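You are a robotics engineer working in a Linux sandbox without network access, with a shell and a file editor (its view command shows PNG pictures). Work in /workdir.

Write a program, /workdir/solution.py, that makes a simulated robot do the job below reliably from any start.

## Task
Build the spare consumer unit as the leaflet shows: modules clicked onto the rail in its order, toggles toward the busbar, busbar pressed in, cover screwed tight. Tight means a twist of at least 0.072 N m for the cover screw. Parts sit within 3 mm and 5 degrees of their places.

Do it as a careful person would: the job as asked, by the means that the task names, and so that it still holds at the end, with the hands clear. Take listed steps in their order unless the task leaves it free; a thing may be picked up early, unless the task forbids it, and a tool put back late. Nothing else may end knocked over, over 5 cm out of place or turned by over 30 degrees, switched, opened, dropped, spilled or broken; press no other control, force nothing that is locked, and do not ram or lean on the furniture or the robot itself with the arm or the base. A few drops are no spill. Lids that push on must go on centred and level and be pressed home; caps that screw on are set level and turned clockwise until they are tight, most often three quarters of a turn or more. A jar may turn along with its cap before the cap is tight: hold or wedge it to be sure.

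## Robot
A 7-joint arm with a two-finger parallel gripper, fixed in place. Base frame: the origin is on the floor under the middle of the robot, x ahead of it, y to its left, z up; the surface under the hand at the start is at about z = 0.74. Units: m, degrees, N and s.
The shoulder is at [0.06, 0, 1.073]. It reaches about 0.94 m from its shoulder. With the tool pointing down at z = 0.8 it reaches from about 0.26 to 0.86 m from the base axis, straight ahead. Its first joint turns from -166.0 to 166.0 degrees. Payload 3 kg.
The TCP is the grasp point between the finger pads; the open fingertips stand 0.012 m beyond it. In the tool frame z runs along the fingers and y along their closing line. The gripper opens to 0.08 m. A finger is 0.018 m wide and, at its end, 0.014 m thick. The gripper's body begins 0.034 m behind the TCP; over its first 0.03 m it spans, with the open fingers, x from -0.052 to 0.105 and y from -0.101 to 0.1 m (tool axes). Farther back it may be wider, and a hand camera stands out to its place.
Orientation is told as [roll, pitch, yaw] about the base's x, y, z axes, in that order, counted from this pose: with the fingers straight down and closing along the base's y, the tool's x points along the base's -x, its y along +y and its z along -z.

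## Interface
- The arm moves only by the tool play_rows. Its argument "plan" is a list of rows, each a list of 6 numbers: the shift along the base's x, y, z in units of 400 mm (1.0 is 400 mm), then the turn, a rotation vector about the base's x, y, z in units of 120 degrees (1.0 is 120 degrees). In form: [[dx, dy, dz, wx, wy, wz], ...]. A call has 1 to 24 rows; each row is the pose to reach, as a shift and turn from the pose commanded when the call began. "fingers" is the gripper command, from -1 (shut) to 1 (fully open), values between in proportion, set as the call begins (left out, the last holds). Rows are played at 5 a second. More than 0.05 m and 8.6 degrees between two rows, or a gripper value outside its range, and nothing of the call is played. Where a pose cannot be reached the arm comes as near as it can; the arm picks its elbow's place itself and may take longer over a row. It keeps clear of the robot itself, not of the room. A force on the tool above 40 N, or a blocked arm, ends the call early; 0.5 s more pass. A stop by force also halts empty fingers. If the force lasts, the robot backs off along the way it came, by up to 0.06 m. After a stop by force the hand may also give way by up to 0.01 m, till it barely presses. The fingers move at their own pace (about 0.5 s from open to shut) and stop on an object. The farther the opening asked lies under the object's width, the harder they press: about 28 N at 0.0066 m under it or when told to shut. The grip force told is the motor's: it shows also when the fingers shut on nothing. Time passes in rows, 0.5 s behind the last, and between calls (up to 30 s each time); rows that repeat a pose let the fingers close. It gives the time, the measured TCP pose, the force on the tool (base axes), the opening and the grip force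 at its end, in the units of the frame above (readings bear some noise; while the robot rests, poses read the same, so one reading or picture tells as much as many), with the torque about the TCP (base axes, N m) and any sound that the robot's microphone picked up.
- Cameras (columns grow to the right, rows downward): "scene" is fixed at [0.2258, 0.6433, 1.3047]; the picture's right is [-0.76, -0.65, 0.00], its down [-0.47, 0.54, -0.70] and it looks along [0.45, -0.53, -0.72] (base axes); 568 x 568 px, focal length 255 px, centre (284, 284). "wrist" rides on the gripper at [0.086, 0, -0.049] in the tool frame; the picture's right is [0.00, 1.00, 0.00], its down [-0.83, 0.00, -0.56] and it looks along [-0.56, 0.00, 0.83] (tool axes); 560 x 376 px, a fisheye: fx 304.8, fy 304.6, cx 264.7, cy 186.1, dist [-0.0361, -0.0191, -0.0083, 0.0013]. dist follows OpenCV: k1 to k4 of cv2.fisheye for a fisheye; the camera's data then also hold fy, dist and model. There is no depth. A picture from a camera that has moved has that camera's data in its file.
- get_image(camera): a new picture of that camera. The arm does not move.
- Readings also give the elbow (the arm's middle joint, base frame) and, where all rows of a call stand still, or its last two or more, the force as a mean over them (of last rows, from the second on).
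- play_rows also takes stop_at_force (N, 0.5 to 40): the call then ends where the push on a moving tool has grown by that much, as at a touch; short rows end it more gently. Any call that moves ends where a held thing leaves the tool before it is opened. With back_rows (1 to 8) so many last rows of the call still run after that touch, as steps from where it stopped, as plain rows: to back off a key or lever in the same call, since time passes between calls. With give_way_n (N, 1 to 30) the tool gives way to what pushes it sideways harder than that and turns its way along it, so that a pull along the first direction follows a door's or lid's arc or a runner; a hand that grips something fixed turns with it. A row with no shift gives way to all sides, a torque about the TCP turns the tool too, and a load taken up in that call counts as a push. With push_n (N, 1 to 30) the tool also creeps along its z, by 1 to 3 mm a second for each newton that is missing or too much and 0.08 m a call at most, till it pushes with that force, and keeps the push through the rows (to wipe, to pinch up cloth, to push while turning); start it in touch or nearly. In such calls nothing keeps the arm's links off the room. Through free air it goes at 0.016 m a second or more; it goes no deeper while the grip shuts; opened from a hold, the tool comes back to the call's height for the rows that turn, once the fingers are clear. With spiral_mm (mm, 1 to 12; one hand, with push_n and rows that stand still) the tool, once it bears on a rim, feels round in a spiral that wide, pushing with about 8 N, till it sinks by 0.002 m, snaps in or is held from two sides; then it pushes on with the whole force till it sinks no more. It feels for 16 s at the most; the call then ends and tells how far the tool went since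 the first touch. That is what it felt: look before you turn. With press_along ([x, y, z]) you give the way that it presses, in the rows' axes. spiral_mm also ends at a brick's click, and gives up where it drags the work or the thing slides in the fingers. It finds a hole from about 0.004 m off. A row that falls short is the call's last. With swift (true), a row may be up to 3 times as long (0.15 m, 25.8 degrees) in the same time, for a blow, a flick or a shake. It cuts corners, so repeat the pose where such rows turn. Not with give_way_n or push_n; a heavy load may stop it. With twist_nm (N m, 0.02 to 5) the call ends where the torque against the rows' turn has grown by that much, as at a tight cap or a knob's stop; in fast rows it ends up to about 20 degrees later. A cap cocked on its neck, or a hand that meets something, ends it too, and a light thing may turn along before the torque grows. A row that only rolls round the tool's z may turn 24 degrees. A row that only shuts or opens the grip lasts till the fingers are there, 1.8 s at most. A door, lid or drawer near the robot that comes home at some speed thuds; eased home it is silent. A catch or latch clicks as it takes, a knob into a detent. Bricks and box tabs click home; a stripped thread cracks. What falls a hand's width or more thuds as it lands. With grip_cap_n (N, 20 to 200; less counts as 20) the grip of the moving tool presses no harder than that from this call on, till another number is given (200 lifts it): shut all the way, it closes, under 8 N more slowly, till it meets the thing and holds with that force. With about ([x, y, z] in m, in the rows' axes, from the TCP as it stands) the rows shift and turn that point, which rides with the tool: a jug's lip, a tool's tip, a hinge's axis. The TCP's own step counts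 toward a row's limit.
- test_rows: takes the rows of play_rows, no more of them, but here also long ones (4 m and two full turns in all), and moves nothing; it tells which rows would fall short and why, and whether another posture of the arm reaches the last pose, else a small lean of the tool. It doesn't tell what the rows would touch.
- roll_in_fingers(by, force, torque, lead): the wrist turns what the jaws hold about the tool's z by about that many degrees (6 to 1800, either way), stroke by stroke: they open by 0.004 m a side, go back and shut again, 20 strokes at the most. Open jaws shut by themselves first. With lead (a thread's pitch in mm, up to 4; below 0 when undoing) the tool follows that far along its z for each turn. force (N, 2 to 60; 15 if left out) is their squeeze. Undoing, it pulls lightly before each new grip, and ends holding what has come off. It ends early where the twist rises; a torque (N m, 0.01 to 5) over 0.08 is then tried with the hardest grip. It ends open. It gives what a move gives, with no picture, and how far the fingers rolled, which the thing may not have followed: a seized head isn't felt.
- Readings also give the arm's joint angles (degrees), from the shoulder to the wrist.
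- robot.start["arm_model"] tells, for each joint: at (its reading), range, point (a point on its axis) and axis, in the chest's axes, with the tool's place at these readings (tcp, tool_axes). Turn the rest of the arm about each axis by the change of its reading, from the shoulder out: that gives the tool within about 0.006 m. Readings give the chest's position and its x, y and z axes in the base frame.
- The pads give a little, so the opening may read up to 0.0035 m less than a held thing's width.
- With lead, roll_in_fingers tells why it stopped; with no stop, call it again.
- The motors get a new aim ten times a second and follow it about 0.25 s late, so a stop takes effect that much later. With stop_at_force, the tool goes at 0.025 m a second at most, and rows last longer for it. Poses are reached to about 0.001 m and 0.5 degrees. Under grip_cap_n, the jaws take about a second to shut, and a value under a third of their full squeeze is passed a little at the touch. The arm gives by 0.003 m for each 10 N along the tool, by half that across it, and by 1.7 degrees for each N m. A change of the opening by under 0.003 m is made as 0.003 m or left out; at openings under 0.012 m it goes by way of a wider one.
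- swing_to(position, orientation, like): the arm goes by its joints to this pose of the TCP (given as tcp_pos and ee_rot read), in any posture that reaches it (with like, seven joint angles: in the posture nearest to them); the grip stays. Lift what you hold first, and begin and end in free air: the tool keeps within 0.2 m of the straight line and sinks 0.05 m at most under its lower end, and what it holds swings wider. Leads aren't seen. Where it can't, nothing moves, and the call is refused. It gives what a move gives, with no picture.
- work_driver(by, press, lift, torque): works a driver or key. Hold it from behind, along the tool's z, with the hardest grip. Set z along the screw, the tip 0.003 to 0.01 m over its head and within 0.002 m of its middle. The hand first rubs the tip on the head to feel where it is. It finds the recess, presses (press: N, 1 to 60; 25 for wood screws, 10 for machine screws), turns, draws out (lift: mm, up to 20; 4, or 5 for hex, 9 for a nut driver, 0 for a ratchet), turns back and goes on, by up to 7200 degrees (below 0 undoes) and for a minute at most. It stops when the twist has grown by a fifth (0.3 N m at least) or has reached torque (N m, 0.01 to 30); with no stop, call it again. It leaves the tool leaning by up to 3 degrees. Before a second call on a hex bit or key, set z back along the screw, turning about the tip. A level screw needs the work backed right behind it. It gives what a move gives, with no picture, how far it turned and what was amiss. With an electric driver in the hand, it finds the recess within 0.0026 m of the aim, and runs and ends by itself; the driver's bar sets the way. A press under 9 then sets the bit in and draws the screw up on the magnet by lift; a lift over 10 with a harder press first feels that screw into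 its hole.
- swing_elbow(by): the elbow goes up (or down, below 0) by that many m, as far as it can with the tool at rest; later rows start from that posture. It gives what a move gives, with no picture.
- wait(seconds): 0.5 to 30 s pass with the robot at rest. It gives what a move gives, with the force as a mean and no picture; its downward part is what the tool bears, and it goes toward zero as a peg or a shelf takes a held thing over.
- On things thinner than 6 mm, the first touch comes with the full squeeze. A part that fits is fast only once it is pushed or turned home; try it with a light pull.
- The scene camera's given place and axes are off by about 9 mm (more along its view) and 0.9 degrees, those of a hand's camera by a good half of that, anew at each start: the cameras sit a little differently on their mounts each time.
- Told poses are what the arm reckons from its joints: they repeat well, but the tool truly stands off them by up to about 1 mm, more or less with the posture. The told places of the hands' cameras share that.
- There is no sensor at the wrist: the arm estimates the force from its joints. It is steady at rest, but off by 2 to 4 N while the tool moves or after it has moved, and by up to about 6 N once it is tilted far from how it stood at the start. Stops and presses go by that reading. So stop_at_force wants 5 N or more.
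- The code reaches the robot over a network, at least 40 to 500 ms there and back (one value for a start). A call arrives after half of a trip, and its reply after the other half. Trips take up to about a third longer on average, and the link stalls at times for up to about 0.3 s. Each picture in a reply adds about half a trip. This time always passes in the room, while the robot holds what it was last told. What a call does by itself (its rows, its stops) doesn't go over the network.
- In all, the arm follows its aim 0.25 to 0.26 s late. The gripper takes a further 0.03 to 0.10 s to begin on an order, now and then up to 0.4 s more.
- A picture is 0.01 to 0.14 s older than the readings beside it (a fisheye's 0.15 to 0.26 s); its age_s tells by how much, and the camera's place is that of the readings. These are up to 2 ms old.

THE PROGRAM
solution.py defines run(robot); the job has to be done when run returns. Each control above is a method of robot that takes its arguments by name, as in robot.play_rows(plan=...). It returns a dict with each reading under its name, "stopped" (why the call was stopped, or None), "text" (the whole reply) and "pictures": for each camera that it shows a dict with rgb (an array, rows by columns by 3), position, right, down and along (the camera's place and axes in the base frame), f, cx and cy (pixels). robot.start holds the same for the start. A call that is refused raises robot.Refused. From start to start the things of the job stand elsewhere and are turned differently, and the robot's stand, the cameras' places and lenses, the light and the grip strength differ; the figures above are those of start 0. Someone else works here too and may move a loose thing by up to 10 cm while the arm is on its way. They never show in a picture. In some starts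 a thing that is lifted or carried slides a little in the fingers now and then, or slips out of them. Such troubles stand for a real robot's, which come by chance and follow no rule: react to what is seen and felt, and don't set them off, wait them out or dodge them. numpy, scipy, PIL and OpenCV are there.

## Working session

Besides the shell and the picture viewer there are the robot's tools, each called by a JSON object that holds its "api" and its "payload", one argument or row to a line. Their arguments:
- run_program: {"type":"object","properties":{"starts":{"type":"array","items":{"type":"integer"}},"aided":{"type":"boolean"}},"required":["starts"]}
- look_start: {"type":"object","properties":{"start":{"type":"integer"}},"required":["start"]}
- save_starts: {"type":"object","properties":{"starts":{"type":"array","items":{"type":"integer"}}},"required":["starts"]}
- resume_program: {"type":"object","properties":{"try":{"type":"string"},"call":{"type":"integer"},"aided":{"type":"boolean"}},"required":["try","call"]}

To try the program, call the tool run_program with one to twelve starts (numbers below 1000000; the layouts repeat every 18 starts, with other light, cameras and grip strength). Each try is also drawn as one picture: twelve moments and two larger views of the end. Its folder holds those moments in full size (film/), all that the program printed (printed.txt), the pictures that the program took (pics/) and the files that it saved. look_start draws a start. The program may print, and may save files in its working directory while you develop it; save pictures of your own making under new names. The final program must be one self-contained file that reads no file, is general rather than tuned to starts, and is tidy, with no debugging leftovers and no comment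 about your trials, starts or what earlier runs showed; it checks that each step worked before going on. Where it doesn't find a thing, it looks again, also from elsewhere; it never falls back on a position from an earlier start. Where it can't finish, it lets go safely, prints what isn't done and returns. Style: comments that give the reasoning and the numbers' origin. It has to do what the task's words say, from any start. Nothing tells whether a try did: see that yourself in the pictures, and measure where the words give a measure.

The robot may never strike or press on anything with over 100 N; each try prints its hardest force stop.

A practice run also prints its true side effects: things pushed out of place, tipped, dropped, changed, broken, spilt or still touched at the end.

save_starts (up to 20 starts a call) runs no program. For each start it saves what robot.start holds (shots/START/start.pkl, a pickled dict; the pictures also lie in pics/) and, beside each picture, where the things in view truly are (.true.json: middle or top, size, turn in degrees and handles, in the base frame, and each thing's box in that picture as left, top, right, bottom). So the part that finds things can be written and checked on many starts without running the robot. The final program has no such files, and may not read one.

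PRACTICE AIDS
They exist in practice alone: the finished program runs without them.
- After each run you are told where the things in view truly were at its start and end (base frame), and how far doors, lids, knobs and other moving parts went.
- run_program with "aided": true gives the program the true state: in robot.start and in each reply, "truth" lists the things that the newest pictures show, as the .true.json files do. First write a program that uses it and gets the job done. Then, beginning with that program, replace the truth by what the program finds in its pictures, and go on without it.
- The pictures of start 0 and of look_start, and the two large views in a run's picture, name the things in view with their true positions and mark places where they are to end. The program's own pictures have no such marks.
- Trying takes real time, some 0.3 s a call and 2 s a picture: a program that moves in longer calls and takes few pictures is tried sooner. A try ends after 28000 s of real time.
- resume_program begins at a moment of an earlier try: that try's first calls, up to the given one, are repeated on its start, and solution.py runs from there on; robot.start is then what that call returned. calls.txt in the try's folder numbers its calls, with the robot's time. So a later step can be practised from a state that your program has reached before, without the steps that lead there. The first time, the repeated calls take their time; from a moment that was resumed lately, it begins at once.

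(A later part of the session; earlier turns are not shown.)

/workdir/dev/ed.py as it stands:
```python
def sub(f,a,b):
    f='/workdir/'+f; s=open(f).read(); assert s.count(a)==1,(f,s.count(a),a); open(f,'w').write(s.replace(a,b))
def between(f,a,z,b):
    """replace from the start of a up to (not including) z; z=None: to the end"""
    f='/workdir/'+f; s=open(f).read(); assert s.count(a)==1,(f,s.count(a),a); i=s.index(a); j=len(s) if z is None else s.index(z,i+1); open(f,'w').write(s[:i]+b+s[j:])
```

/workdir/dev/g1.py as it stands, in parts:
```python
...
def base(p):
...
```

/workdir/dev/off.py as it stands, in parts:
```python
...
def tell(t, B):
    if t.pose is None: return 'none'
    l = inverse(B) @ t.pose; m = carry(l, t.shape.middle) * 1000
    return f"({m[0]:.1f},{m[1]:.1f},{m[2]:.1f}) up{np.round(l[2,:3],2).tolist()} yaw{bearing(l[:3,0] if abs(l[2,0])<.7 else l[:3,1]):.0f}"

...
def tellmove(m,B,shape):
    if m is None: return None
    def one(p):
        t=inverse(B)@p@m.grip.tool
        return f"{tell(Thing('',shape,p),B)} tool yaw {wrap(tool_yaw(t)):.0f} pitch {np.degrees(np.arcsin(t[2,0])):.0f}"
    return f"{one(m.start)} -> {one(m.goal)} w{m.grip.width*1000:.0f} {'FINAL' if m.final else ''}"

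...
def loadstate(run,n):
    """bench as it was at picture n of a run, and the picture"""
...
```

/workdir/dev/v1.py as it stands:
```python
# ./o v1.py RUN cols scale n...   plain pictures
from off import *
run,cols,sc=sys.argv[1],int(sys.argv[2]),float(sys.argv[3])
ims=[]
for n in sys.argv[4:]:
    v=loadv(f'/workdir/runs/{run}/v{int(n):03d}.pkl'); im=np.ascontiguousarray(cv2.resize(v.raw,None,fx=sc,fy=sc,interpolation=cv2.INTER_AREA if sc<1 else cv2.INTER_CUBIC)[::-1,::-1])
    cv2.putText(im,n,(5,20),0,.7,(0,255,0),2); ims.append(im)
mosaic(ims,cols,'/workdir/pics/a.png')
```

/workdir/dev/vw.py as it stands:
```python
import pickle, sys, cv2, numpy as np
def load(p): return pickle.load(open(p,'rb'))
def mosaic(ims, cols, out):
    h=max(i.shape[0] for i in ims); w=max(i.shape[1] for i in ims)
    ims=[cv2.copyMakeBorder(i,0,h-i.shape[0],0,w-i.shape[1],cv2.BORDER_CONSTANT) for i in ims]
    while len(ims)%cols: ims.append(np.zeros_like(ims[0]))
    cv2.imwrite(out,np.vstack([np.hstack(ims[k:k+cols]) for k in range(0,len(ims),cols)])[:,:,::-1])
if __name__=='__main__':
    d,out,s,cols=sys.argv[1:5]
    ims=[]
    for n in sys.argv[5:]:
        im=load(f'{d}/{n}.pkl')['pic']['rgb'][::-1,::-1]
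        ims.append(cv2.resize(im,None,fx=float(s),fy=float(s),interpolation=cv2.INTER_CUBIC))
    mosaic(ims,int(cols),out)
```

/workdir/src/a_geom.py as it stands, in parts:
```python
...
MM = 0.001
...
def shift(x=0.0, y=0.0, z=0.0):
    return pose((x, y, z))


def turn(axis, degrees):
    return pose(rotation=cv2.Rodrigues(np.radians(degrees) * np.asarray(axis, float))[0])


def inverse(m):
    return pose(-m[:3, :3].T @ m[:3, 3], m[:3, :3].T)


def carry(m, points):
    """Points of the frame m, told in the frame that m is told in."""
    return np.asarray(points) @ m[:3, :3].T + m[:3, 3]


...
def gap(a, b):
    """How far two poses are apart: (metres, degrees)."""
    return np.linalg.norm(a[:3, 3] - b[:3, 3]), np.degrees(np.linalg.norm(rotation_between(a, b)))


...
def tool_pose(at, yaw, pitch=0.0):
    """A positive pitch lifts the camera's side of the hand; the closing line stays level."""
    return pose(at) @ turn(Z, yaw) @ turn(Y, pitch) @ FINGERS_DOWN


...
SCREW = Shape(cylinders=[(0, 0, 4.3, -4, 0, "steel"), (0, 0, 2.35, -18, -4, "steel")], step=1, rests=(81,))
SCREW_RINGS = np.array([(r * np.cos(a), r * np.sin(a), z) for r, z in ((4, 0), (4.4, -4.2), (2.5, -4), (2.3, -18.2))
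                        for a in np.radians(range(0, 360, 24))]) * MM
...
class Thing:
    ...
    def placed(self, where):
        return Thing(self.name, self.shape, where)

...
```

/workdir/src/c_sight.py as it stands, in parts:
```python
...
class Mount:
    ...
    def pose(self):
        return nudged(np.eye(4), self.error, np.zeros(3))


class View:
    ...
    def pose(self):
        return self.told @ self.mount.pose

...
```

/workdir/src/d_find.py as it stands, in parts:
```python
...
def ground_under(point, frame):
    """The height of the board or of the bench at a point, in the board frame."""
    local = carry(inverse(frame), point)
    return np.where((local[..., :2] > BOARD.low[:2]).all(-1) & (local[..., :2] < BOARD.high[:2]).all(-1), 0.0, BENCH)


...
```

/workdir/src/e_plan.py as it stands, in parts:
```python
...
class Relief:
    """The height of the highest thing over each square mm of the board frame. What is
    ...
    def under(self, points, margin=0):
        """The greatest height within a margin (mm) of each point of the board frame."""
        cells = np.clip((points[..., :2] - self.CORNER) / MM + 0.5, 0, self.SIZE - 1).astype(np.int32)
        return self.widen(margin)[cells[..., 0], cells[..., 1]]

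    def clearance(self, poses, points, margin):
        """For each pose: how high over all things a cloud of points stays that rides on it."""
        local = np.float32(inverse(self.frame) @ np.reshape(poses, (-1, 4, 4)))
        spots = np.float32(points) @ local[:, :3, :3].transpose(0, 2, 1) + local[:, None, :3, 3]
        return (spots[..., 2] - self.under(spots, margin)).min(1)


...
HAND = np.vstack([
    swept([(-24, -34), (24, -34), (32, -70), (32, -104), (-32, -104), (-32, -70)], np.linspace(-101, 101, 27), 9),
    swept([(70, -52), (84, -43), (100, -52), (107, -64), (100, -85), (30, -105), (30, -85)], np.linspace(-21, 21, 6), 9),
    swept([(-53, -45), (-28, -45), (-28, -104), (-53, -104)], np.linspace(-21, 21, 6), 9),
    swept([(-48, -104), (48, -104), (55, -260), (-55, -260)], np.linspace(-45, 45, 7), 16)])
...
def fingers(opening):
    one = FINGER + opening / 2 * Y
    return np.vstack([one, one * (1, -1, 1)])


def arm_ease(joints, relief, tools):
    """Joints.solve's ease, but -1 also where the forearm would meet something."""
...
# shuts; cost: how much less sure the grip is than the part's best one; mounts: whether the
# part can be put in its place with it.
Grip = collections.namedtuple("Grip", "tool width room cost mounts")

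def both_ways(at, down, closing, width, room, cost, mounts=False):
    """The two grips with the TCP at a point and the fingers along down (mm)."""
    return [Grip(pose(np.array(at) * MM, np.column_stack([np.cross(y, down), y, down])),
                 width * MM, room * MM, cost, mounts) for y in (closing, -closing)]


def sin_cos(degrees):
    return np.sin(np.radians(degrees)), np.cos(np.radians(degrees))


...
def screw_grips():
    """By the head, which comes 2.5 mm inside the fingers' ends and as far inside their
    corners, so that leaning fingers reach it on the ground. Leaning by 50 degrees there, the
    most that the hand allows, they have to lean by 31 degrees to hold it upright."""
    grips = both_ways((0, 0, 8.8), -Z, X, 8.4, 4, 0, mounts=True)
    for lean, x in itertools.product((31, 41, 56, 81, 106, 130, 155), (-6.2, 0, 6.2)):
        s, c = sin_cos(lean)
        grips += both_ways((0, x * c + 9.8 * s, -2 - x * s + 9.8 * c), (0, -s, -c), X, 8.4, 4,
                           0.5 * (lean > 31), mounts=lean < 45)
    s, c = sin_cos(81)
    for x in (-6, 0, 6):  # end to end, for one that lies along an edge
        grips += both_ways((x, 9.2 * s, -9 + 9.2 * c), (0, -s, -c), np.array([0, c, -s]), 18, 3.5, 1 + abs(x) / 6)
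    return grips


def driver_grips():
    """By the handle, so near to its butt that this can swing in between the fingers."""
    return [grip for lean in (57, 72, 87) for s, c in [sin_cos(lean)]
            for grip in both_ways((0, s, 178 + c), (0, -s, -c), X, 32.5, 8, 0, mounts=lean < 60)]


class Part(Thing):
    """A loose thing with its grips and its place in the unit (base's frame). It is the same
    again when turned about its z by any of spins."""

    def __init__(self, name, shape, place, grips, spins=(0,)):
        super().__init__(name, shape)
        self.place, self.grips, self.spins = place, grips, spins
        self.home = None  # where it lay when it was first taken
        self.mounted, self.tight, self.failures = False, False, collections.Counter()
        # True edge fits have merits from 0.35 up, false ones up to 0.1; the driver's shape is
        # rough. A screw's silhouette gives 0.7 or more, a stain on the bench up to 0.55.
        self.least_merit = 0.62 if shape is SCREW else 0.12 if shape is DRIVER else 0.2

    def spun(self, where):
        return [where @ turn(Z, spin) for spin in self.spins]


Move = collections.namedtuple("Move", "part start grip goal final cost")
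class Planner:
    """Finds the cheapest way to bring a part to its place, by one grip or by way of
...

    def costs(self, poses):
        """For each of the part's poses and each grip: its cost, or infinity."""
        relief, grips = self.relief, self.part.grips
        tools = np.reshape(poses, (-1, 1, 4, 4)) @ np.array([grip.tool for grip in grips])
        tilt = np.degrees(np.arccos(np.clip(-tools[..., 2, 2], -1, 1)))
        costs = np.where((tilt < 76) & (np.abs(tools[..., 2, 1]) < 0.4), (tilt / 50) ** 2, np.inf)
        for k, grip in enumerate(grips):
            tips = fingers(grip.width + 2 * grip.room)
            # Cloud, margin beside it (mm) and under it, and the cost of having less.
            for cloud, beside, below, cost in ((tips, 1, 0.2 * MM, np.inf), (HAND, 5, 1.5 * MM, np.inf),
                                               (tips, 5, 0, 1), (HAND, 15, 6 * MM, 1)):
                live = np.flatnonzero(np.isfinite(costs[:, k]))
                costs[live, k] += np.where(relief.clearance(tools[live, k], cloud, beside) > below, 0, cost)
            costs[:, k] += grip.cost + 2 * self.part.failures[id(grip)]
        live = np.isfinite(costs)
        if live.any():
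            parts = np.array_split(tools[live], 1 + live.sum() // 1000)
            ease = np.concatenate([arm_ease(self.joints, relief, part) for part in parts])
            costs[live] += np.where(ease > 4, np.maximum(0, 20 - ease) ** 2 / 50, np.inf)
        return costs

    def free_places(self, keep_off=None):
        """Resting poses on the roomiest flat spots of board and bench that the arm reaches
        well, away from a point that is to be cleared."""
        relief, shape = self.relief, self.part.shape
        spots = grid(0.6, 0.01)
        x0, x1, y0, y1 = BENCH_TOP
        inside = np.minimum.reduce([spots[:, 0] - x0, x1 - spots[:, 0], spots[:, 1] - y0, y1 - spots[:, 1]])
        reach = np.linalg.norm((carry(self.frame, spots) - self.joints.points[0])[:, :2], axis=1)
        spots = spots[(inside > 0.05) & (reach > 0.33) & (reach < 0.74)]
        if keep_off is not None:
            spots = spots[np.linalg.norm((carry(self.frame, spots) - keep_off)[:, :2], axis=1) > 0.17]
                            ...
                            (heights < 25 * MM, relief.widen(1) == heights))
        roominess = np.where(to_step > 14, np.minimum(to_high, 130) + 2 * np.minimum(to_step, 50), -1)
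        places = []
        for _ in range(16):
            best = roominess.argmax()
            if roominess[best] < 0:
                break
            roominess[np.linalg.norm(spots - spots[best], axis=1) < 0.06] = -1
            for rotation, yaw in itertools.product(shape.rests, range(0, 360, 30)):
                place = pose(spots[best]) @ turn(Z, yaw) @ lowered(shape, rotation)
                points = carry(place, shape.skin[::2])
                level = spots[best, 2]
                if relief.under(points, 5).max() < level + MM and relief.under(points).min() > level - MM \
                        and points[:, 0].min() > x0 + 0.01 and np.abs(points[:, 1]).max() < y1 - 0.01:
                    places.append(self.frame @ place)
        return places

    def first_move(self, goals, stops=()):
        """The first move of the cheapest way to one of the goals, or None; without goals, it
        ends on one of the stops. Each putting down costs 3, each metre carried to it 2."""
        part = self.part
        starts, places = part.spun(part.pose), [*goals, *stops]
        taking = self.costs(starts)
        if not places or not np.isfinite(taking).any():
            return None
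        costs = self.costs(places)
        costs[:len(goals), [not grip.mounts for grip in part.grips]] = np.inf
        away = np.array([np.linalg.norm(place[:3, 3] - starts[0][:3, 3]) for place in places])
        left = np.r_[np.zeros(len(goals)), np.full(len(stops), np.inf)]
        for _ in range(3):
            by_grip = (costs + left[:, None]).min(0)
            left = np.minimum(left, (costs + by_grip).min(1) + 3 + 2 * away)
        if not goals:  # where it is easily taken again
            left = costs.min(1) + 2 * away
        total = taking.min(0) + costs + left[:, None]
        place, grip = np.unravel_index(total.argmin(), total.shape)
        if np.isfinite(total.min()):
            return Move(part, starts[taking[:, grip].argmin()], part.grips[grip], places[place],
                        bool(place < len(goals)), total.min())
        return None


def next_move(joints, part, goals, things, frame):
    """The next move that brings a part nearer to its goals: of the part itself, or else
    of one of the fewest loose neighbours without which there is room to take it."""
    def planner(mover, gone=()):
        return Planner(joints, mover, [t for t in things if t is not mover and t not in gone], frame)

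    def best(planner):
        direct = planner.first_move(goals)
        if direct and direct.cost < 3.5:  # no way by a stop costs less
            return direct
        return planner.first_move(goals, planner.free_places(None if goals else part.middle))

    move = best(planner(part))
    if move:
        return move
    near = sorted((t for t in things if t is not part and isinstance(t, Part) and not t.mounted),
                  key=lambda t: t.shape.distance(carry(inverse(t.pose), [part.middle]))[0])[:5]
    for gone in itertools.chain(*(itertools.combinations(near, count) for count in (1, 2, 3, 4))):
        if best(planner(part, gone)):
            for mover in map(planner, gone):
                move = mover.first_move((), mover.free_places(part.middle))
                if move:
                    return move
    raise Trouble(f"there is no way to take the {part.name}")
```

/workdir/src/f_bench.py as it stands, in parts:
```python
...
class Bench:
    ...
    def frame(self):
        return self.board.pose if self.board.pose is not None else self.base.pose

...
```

```bash
cd /workdir; export OMP_NUM_THREADS=1; grep -v "sighting" runs/032_start27/log.txt | cut -c1-200 | awk -F'[[s]' '$2>=466 && $2<=525'; grep "find\|measure" runs/032_start23/log.txt | tail -8 | cut -c1-150; ./o v1.py 032_start27 3 0.9 52 53 54 55 57 58
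```

```text
[466s v53] freed
[473s v55]   screw 1 0.86 (-168.8,-232.8,10.7) up[0.0, -0.0, 1.0] yaw-0.0
[477s v56]   screw 2 0.86 (-169.1,-232.2,10.7) up[0.0, -0.0, 1.0] yaw-0.0
[477s v56] move cover screw (-169.1,-232.2,10.7) up[0.0, -0.0, 1.0] yaw-0.0 (-169.1,-232.2,28.5) y90 p0 -> (0.5,-113.3,76.0) up[0.0, -0.0, 1.0] yaw0.0 (0.5,-113.3,93.8) y90 p0 w8 cost 0.0 FINAL
[481s v57]   screw 3 0.85 (-169.7,-232.0,10.7) up[0.0, -0.0, 1.0] yaw-0.0
[488s v57]   feel True (-168.9,-230.4,27.5) y90 p0 F [-1.4 -1.   1.5]
[491s v57]   lowered (-169.7,-232.0,10.2) up[0.0, -0.0, 1.0] yaw-0.0 (-170.0,-232.0,27.8) y90 p0
[494s v57] take True w 0.0078
[497s v58] inspect 0.67 slid 0.5 [-0.  0.  0.] [0. 0. 0.]
[497s v58]   align (0.2,0.8,0.0) up[0.0, -0.0, 1.0] yaw0.1
[503s v58]   feel True (7.6,-111.8,88.8) up[-0.0, -0.0, 1.0] yaw0.5 F [-0.8  0.1  1.6]
[503s v58]     tip [   7.2 -112.6   70.8] [-0.8  0.1  1.6] 0.0078
[506s v58]     tip [  -0.6 -112.6   68.8] [-0.7 -0.8  0.9] 0.0078
[509s v58]   feel True (-0.2,-112.1,79.7) up[-0.0, -0.0, 1.0] yaw-0.0 F [-0.8 -1.8  1.5]
[509s v58]     tip [  -0.5 -112.9   61.7] [-0.8 -1.8  1.5] 0.0078
[521s v58]   feel True (0.4,-112.0,93.0) y90 p0 F [-1.5  0.   1.8]
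[521s v58]   touch 0.2
[522s v58] DONE set_screw cover screw catches 0
[361s v44]   measure screwdriver 2 0.27 (-115.1,-295.3,13.2) up[0.0, 1.0, 0.05] yaw179.9
[746s v50]   measure screwdriver 1 0.12 (-116.3,-296.3,13.2) up[-0.0, 1.0, 0.05] yaw178.8
[760s v54] find screwdriver 0.38 (-119.4,-301.0,13.2) up[0.0, 1.0, 0.05] yaw-179.0
[771s v55]   measure screwdriver 1 0.29 (-119.1,-300.7,13.2) up[-0.0, 1.0, 0.05] yaw-179.2
[778s v56]   measure screwdriver 1 0.3 (-119.3,-300.8,13.2) up[-0.0, 1.0, 0.05] yaw-179.2
[785s v57]   measure screwdriver 1 0.29 (-119.4,-301.0,13.2) up[-0.0, 1.0, 0.05] yaw-179.2
[793s v58]   measure screwdriver 1 0.28 (-119.3,-301.1,13.2) up[-0.0, 1.0, 0.05] yaw-179.2
[800s v59]   measure screwdriver 1 0.27 (-119.3,-301.0,13.2) up[-0.0, 1.0, 0.05] yaw-179.2
```

View /workdir/pics/a.png

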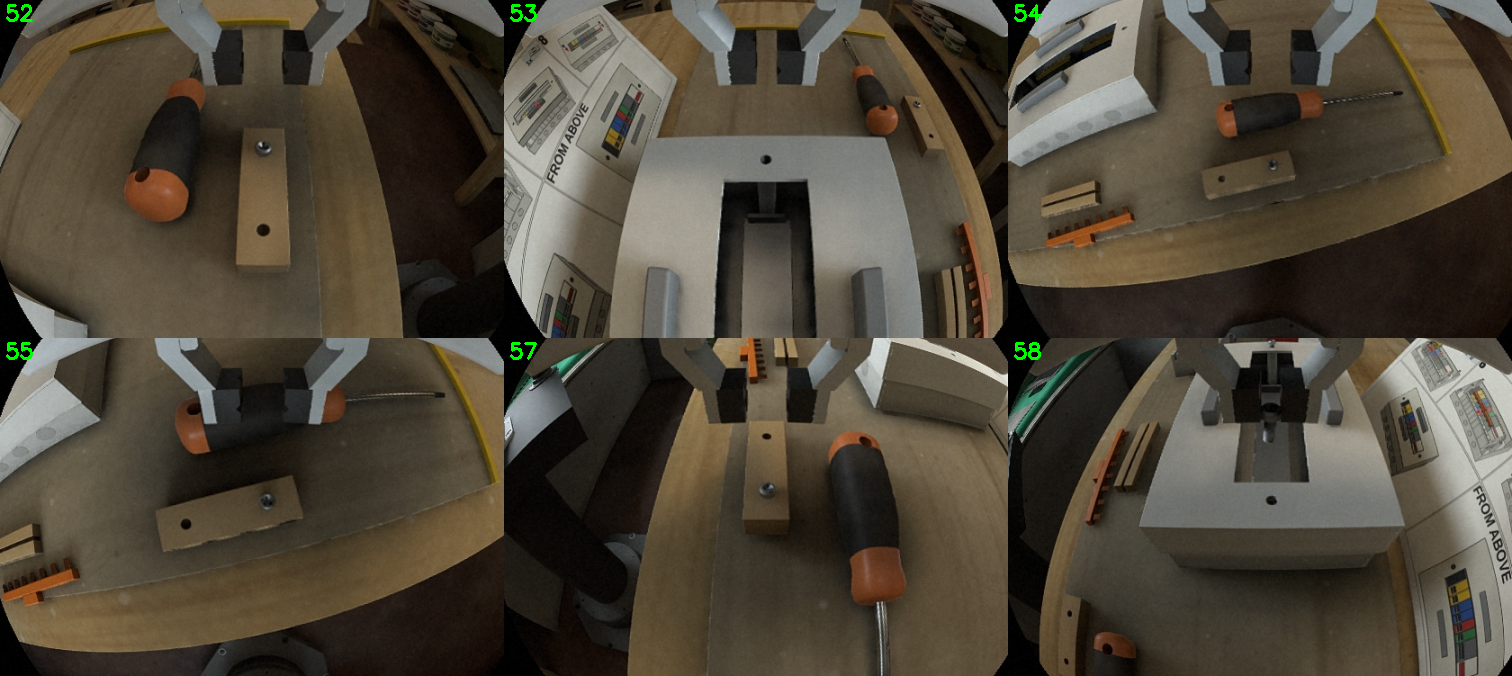

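```bash
cd /workdir; export OMP_NUM_THREADS=1; for k in 20 24 35; do grep -v "find \|measure" runs/032_start$k/log.txt | cut -c1-260 | grep -A7 "mount \[" | head -9; done; ./o v1.py 032_start20 3 0.8 24 25 26; cp pics/a.png pics/b1.png; ./o v1.py 032_start24 3 0.8 26 27 28; cp pics/a.png pics/b2.png;  ./o v1.py 032_start35 3 0.8 24 25 26; python3 -c "
import cv2,numpy as np
cv2.imwrite('/workdir/pics/a.png',np.vstack([cv2.imread('/workdir/pics/'+n+'.png') for n in ('b1','b2','a')]))"
```

```text
[139s v27] mount [ 0.9 -4.8  1.6  1.   3.7  5.4] base [0.3527 0.493  0.7519] 44.89 screws ['(-166.0,-301.0,3.7) up[-0.0, 0.99, 0.16] yaw10.6', '(103.7,-71.4,-8.3) up[-0.0, 0.99, 0.16] yaw22.1']
[147s v29]   screw 1 0.8 (101.0,-73.9,-0.6) up[0.0, 0.74, -0.67] yaw50.9
[150s v30]   screw 2 0.79 (104.8,-72.6,-9.1) up[-0.0, 0.77, 0.64] yaw4.9
[156s v31]   screw 3 0.78 (104.7,-73.1,-9.2) up[-0.0, 0.74, 0.68] yaw7.6
[165s v32]   screw 4 0.8 (103.7,-71.3,-8.3) up[-0.0, 0.99, 0.16] yaw22.2
[165s v32] next_move TROUBLE there is no way to take the cover screw
[165s v32] rescue TROUBLE there is no way to take the cover screw
[172s v32] freed
[130s v25] mount [-0.1 -0.3  3.1 -0.2  2.6 -3.6] base [ 0.5642 -0.2808  0.7516] -44.94 screws ['(-180.8,-284.5,3.7) up[-0.0, 0.99, 0.16] yaw-176.3', '(104.8,-194.9,-2.8) up[0.0, 0.79, -0.61] yaw104.6']
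[141s v27]   screw 1 0.86 (102.4,-193.9,2.3) up[-0.0, 0.18, 0.98] yaw166.2
[144s v28]   screw 2 0.82 (104.9,-194.1,-2.8) up[0.0, 0.81, -0.58] yaw105.5
[150s v29]   screw 3 0.82 (105.7,-194.3,-2.8) up[0.0, 0.81, -0.59] yaw104.8
[160s v30]   screw 4 0.83 (105.2,-194.4,-2.9) up[0.0, 0.8, -0.6] yaw105.6
[160s v30] next_move TROUBLE there is no way to take the cover screw
[160s v30] rescue TROUBLE there is no way to take the cover screw
[168s v30] freed
[132s v23] mount [ 0.9  4.8 -1.3 -6.9 -4.1 -2.4] base [0.5648 0.4926 0.7518] 44.93 screws ['(-95.0,-66.5,3.7) up[-0.0, 0.99, 0.16] yaw0.3', '(-182.3,-275.6,3.7) up[0.0, 0.99, 0.16] yaw173.9']
[139s v25]   screw 1 0.89 (-95.1,-67.2,3.7) up[-0.0, 0.99, 0.16] yaw-0.7
[146s v26]   screw 2 0.86 (-95.0,-66.4,3.7) up[-0.0, 0.99, 0.16] yaw0.9
[146s v26] next_move TROUBLE there is no way to take the cover screw
[146s v26] rescue TROUBLE there is no way to take the cover screw
[153s v26] freed
[160s v28]   screw 1 0.9 (-95.0,-67.2,3.7) up[-0.0, 0.99, 0.16] yaw0.9
[166s v29]   screw 2 0.88 (-95.1,-66.9,3.7) up[-0.0, 0.99, 0.16] yaw0.7
```

View /workdir/pics/a.png

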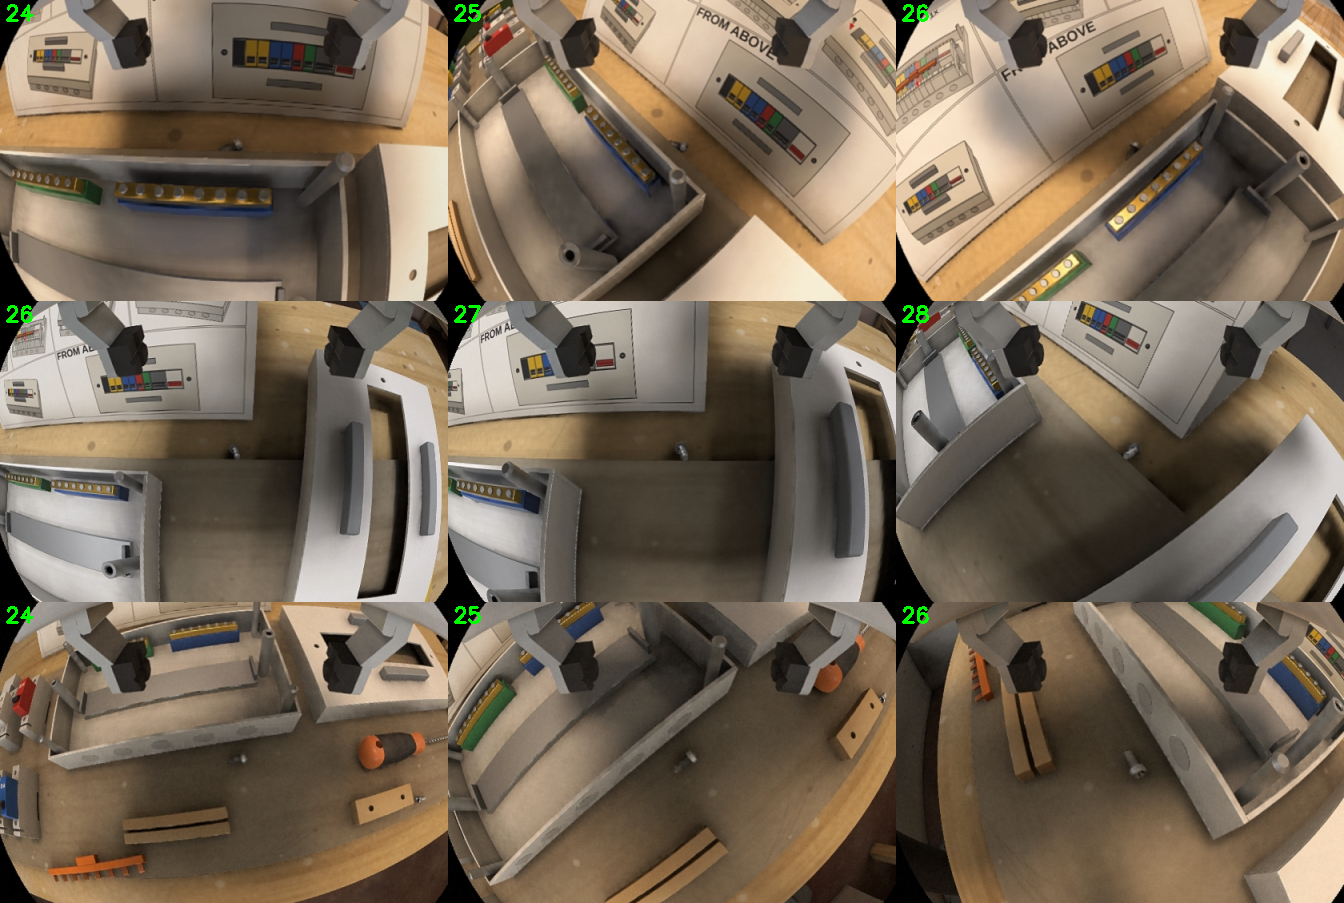

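```bash
cd /workdir; export OMP_NUM_THREADS=1; cat > dev/p6.py <<'EOF'
from off import *
for run,n,k in (('032_start20',32,1),('032_start24',30,1),('032_start35',26,0)):
    b,v=loadstate(run,n+1); s=b.screws[k]; F=b.frame
    print(run, tell(s,F), 'leaflet', (inverse(F)@b.leaflet.pose)[:3,3].round(3))
    for label,things in (('all',b.things(s)),('fixed',[b.base,b.board,b.leaflet])):
        R=Relief(things,F); mid=carry(inverse(F),s.middle); g=float(R.under(mid))
        pts=carry(s.pose,SCREW_RINGS)
        out={}
        for yaw,pitch,roll in itertools.product(range(0,360,10),(-40,-25,-12,0,12,25,40),(0,-10,10)):
            r=F[:3,:3]@(tool_pose((0,0,0),yaw,pitch)@turn(X,roll))[:3,:3]
            w=np.ptp(pts@r[:,1])
            for x in (0,-4,4,-7,7):
                f=fingers(w+6*MM); low=(f@r.T)[:,2].min()
                tool=pose(s.middle+x*MM*r[:,0],r); 
                # slide along tool z until the lowest finger point is 0.5 over the ground
                dz=F[2,3]+g+0.0005-(tool[2,3]+low); tool=tool@shift(z=dz/r[2,2])
                if R.clearance(tool,f,1)[0]>0 and R.clearance(tool,HAND,5)[0]>1.5*MM and arm_ease(b.arm.joints,R,tool[None])[0]>4:
                    out.setdefault((pitch,roll),{}).setdefault(yaw,[]).append(x)
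        print(' ',label)
        for key,d in sorted(out.items()): print('   pitch,roll',key,' '.join(f"{y}{'' if len(x)==5 else x}".replace(' ','') for y,x in d.items())[:170])
EOF
./o p6.py
```

```text
032_start20 (103.7,-71.3,-8.3) up[-0.0, 0.99, 0.16] yaw22 leaflet [ 0.134 -0.015 -0.007]
  all
  fixed
032_start24 (105.2,-194.4,-2.9) up[0.0, 0.8, -0.6] yaw106 leaflet [ 0.143 -0.001 -0.007]
  all
  fixed
   pitch,roll (0, -10) 0[-4]
   pitch,roll (0, 0) 0[-4]
032_start35 (-95.0,-66.4,3.7) up[-0.0, 0.99, 0.16] yaw1 leaflet [ 0.146  0.05  -0.007]
  all
   pitch,roll (-40, -10) 0[7]
   pitch,roll (-40, 0) 0[7]
   pitch,roll (-40, 10) 0[7] 10[4,7]
   pitch,roll (-25, -10) 0 10[0,-4,4,7] 300[7] 310[4,7] 320[4,7] 330[0,4,7] 340[0,-4,4,7] 350
   pitch,roll (-25, 0) 0 10[0,-4,4,7] 20[4,7] 340[0,4,7] 350[0,-4,4,7]
   pitch,roll (-25, 10) 0 10 20[0,-4,4,7] 30[0,4,7] 40[7] 350[7]
   pitch,roll (-12, -10) 0[0,-4,4,7] 10[7] 320[4,7] 330[4,7] 340[0,4,7] 350[0,-4,4,7]
   pitch,roll (-12, 0) 0 10[4,7] 340[0,4,7] 350[0,-4,4,7]
   pitch,roll (-12, 10) 0[4,7] 10[0,4,7]
   pitch,roll (0, -10) 350[0,4,7]
   pitch,roll (0, 0) 160[-7] 340[7] 350[0,4,7]
   pitch,roll (0, 10) 150[-7]
   pitch,roll (12, -10) 180[-4,-7] 190[0,-4,-7]
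   pitch,roll (12, 0) 160[0,-4,-7] 170[0,-4,4,-7] 180 190[-4,-7]
   pitch,roll (12, 10) 140[-4,-7] 150[-4,-7] 160[0,-4,-7] 170[0,-4,4,-7] 180[0,-4,4,-7] 190[-7]
   pitch,roll (25, -10) 170[-7] 180 190 200[0,-4,4,-7] 210[0,-4,-7] 220[-7]
   pitch,roll (25, 0) 160[0,-4,-7] 170[0,-4,4,-7] 180 190[0,-4,4,-7] 200[-4,-7]
   pitch,roll (25, 10) 120[-7] 130[-4,-7] 140[-4,-7] 150[0,-4,-7] 160[0,-4,4,-7] 170 180 190[0,-4,4,-7]
   pitch,roll (40, -10) 170[0,-4,4,-7] 180 190 200 210[0,-4,4,-7] 220[0,-4,-7] 230[-7]
   pitch,roll (40, 0) 160[0,-4,4,-7] 170 180 190 200[0,-4,4,-7] 210[0,-4,-7]
   pitch,roll (40, 10) 140[0,-4,-7] 150[0,-4,4,-7] 160 170[4,7] 180 190
  fixed
   pitch,roll (-40, -10) 0[7]
   pitch,roll (-40, 0) 0[7]
   pitch,roll (-40, 10) 0[7] 10[4,7]
   pitch,roll (-25, -10) 0 10[0,-4,4,7] 20[4,7] 300[7] 310[4,7] 320[4,7] 330[0,4,7] 340[0,-4,4,7] 350
   pitch,roll (-25, 0) 0 10[0,-4,4,7] 20[4,7] 340[0,4,7] 350[0,-4,4,7]
   pitch,roll (-25, 10) 0 10 20[0,-4,4,7] 30[0,4,7] 40[7] 350[7]
   pitch,roll (-12, -10) 0[0,-4,4,7] 10[4,7] 320[4,7] 330[4,7] 340[0,4,7] 350[0,-4,4,7]
   pitch,roll (-12, 0) 0 10[4,7] 340[0,4,7] 350[0,-4,4,7]
   pitch,roll (-12, 10) 0[4,7] 10[0,4,7]
   pitch,roll (0, -10) 350[0,4,7]
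   pitch,roll (0, 0) 160[-7] 340[7] 350[0,4,7]
   pitch,roll (0, 10) 150[-7]
   pitch,roll (12, -10) 180[-4,-7] 190[0,-4,-7]
   pitch,roll (12, 0) 160[0,-4,-7] 170[0,-4,4,-7] 180 190[-4,-7]
   pitch,roll (12, 10) 140[-4,-7] 150[-4,-7] 160[0,-4,-7] 170[0,-4,4,-7] 180[0,-4,4,-7] 190[-4,-7]
   pitch,roll (25, -10) 170[-7] 180 190 200[0,-4,4,-7] 210[0,-4,-7] 220[-7]
   pitch,roll (25, 0) 160[0,-4,-7] 170[0,-4,4,-7] 180 190[0,-4,4,-7] 200[-4,-7]
   pitch,roll (25, 10) 120[-7] 130[-4,-7] 140[-4,-7] 150[0,-4,-7] 160[0,-4,4,-7] 170 180 190[0,-4,4,-7] 200[-4,-7]
   pitch,roll (40, -10) 170[0,-4,4,-7] 180 190 200 210[0,-4,4,-7] 220[0,-4,-7] 230[-7]
   pitch,roll (40, 0) 160[0,-4,4,-7] 170 180 190 200[0,-4,4,-7] 210[0,-4,-7] 220[-7]
   pitch,roll (40, 10) 140[0,-4,-7] 150[0,-4,4,-7] 160 170[4,7] 180 190 200[0,-4,-7] 210[0,-4,-7] 220[-7]
```

```bash
cd /workdir; export OMP_NUM_THREADS=1; PYTHONPATH=dev python3 - <<'EOF'
from ed import *
f='src/e_plan.py'
sub(f,'''# part can be put in its place with it.
Grip = collections.namedtuple("Grip", "tool width room cost mounts")''','''# part can be put in its place with it; play: how much less than the width the opening may
# read, for the pads give by 3.5 mm.
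Grip = collections.namedtuple("Grip", "tool width room cost mounts play", defaults=[3.5 * MM])''')
sub(f,'''    s, c = sin_cos(81)
    for x in (-6, 0, 6):  # end to end, for one that lies along an edge
        grips += both_ways((x, 9.2 * s, -9 + 9.2 * c), (0, -s, -c), np.array([0, c, -s]), 18, 3.5, 1 + abs(x) / 6)
''','')
between(f,'def driver_grips():','class Part(Thing):','''def driver_grips():
    """By the handle, so near to its butt that this can swing in between the fingers; by the
    handle's neck to move it only."""
    return [grip for lean, z in (*itertools.product((57, 72, 87), [178]), *itertools.product((60, 87, 115), [135]))
            for s, c in [sin_cos(lean)] for room in (6, 3)
            for grip in both_ways((0, s, z + c), (0, -s, -c), X, 32.5 if z > 160 else 28.5, room,
                                  (room < 6) + (z < 160), mounts=lean == 57)]


''')
sub(f,'''    def costs(self, poses):
        """For each of the part's poses and each grip: its cost, or infinity."""
        relief, grips = self.relief, self.part.grips
''','''    def costs(self, poses, grips=None):
        """For each of the part's poses and each grip: its cost, or infinity."""
        relief, grips = self.relief, grips or self.part.grips
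''')
sub(f,'''    def free_places(self, keep_off=None):
        """Resting poses on the roomiest flat spots of board and bench that the arm reaches
        well, away from a point that is to be cleared."""''','''    def free_places(self, keep_off=None, rests=None):
        """Resting poses on the roomiest flat spots of board and bench that the arm reaches
        well, away from a point that is to be cleared."""''')
sub(f,'itertools.product(shape.rests, range(0, 360, 30))','itertools.product(rests or shape.rests, range(0, 360, 30))')
sub(f,'''                        bool(place < len(goals)), total.min())
        return None
''','''                        bool(place < len(goals)), total.min())
        return None

    def pinch(self):
        """For a screw in a tight spot: a move to a free place with any pose of the hand that
        gets its head between the pads, however it then turns in them. Or None."""
        part, relief = self.part, self.relief
        tips, head = fingers(25 * MM), carry(part.pose, -2 * MM * Z)
        ground = self.frame[2, 3] + ground_under(carry(part.pose, SCREW_RINGS), self.frame).min()
        tools, costs = [], []
        for yaw, pitch, roll in itertools.product(range(0, 360, 10), (*range(-12, 13, 3), -20, 20, -30, 30), (0, -5, 5, -10, 10)):
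            tool = self.frame @ tool_pose((0, 0, 0), yaw, pitch) @ turn(X, roll)
            sunk = (tips @ tool[2, :3]).min()
            skew = abs(tool[:3, 1] @ part.pose[:3, 2])  # best held across or end to end
            for x in (0, -3, 3, -6, 6):
                at = part.middle + x * MM * tool[:3, 0]
                tools.append(pose(at + (ground + 0.5 * MM - sunk - at[2]) / tool[2, 2] * tool[:3, 2], tool[:3, :3]))
                x, _, z = np.abs(carry(inverse(tools[-1]), head)) / MM
                costs.append(3 * skew * np.sqrt(1 - skew ** 2) + abs(pitch) / 30 + abs(roll) / 10
                             + max(0, x - 5) / 2 + max(0, z - 10) if x < 10 and z < 12 else np.inf)
        tools, costs = np.array(tools), np.array(costs)
        for cloud, beside, below, cost in ((tips, 1, 0.2 * MM, np.inf), (HAND, 1, MM, np.inf), (tips, 3, 0, 1),
                                           (HAND, 3, 2 * MM, 2), (HAND, 6, 3 * MM, 1), (HAND, 12, 6 * MM, 1)):
            live = np.flatnonzero(np.isfinite(costs))
            for some in np.array_split(live, 1 + len(live) // 500):
                costs[some] += np.where(relief.clearance(tools[some], cloud, beside) > below, 0, cost)
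        best = np.argsort(costs)[:300]
        costs = costs[best] + np.where(arm_ease(self.joints, relief, tools[best]) > 4, 0, np.inf)
        if not np.isfinite(costs.min()):
            return None
        grip = Grip(inverse(part.pose) @ tools[best[costs.argmin()]], 19 * MM, 3 * MM, 0, False, 16 * MM)
        as_it_lies = pose(rotation=(inverse(self.frame) @ part.pose)[:3, :3])
        places = [shift(z=2 * MM) @ place for place in self.free_places(rests=[as_it_lies])]
        putting = self.costs(places, [grip])[:, 0] + [4 * gap(place, part.pose)[0] for place in places]
        return Move(part, part.pose, grip, places[putting.argmin()], False, costs.min())
''')
sub(f,'''        return planner.first_move(goals, planner.free_places(None if goals else part.middle))
''','''        move = planner.first_move(goals, planner.free_places(None if goals else part.middle))
        return move or (planner.pinch() if part.shape is SCREW else None)
''')
EOF
cat > dev/p7.py <<'EOF'
from off import *
for run,n,k in (('032_start20',32,1),('032_start24',30,1),('032_start35',26,0),('032_start18',26,0)):
    b,v=loadstate(run,n+1); s=b.screws[k]; F=b.frame
    print(run, tell(s,F))
    unit_=[p.placed(b.base.pose@p.place) for p in (*b.modules,b.cover)]
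    for label,things in (('all',b.things(s)),('built',[b.base,b.board,b.leaflet]+unit_)):
        t=time.time(); m=Planner(b.arm.joints,s,things,F).pinch()
        print('  ',label,tellmove(m,F,SCREW), m and (round(m.cost,1), np.round(carry(inverse(F),(m.start@m.grip.tool)[:3,3])*1e3,1), 'roll', round(np.degrees(np.arcsin((m.start@m.grip.tool)[2,1])))), round(time.time()-t,1))
EOF
./o p7.py
```

```text
032_start20 (103.7,-71.3,-8.3) up[-0.0, 0.99, 0.16] yaw22
   all (103.7,-71.3,-8.3) up[-0.0, 0.99, 0.16] yaw22 tool yaw -1 pitch -6 -> (-150.0,-120.0,5.7) up[-0.0, 0.99, 0.16] yaw172 tool yaw 149 pitch -6 w19  (np.float64(8.2), array([108.4, -70.3,   3.9]), 'roll', -5) 0.6
   built None None 0.5
032_start24 (105.2,-194.4,-2.9) up[0.0, 0.8, -0.6] yaw106
   all None None 0.5
   built (105.2,-194.4,-2.9) up[0.0, 0.8, -0.6] yaw106 tool yaw 0 pitch 3 -> (-20.0,-300.0,10.8) up[0.0, 0.8, -0.6] yaw136 tool yaw 30 pitch 3 w19  (np.float64(4.7), array([ 111.4, -194.4,    1.3]), 'roll', 0) 0.6
032_start35 (-95.0,-66.4,3.7) up[-0.0, 0.99, 0.16] yaw1
   all (-95.0,-66.4,3.7) up[-0.0, 0.99, 0.16] yaw1 tool yaw -180 pitch 12 -> (-150.0,-120.0,5.7) up[-0.0, 0.99, 0.16] yaw61 tool yaw -120 pitch 12 w19  (np.float64(0.9), array([-97.3, -66.4,  14.4]), 'roll', 0) 0.7
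   built (-95.0,-66.4,3.7) up[-0.0, 0.99, 0.16] yaw1 tool yaw -180 pitch 30 -> (-100.0,-240.0,5.7) up[-0.0, 0.99, 0.16] yaw151 tool yaw -30 pitch 30 w19  (np.float64(2.6), array([-98.4, -66.4,  15.7]), 'roll', 0) 0.7
032_start18 (-103.7,-37.4,3.7) up[0.0, 0.99, 0.16] yaw168
   all (-103.7,-37.4,3.7) up[0.0, 0.99, 0.16] yaw168 tool yaw 180 pitch 3 -> (-160.0,-120.0,5.7) up[0.0, 0.99, 0.16] yaw138 tool yaw 150 pitch 3 w19  (np.float64(3.9), array([-107.3,  -36.4,   15.5]), 'roll', 5) 0.6
   built (-103.7,-37.4,3.7) up[0.0, 0.99, 0.16] yaw168 tool yaw -180 pitch 30 -> (-80.0,-300.0,5.7) up[0.0, 0.99, 0.16] yaw-132 tool yaw -120 pitch 30 w19  (np.float64(1.8), array([-103.6,  -37.4,   15.7]), 'roll', 0) 0.7
```

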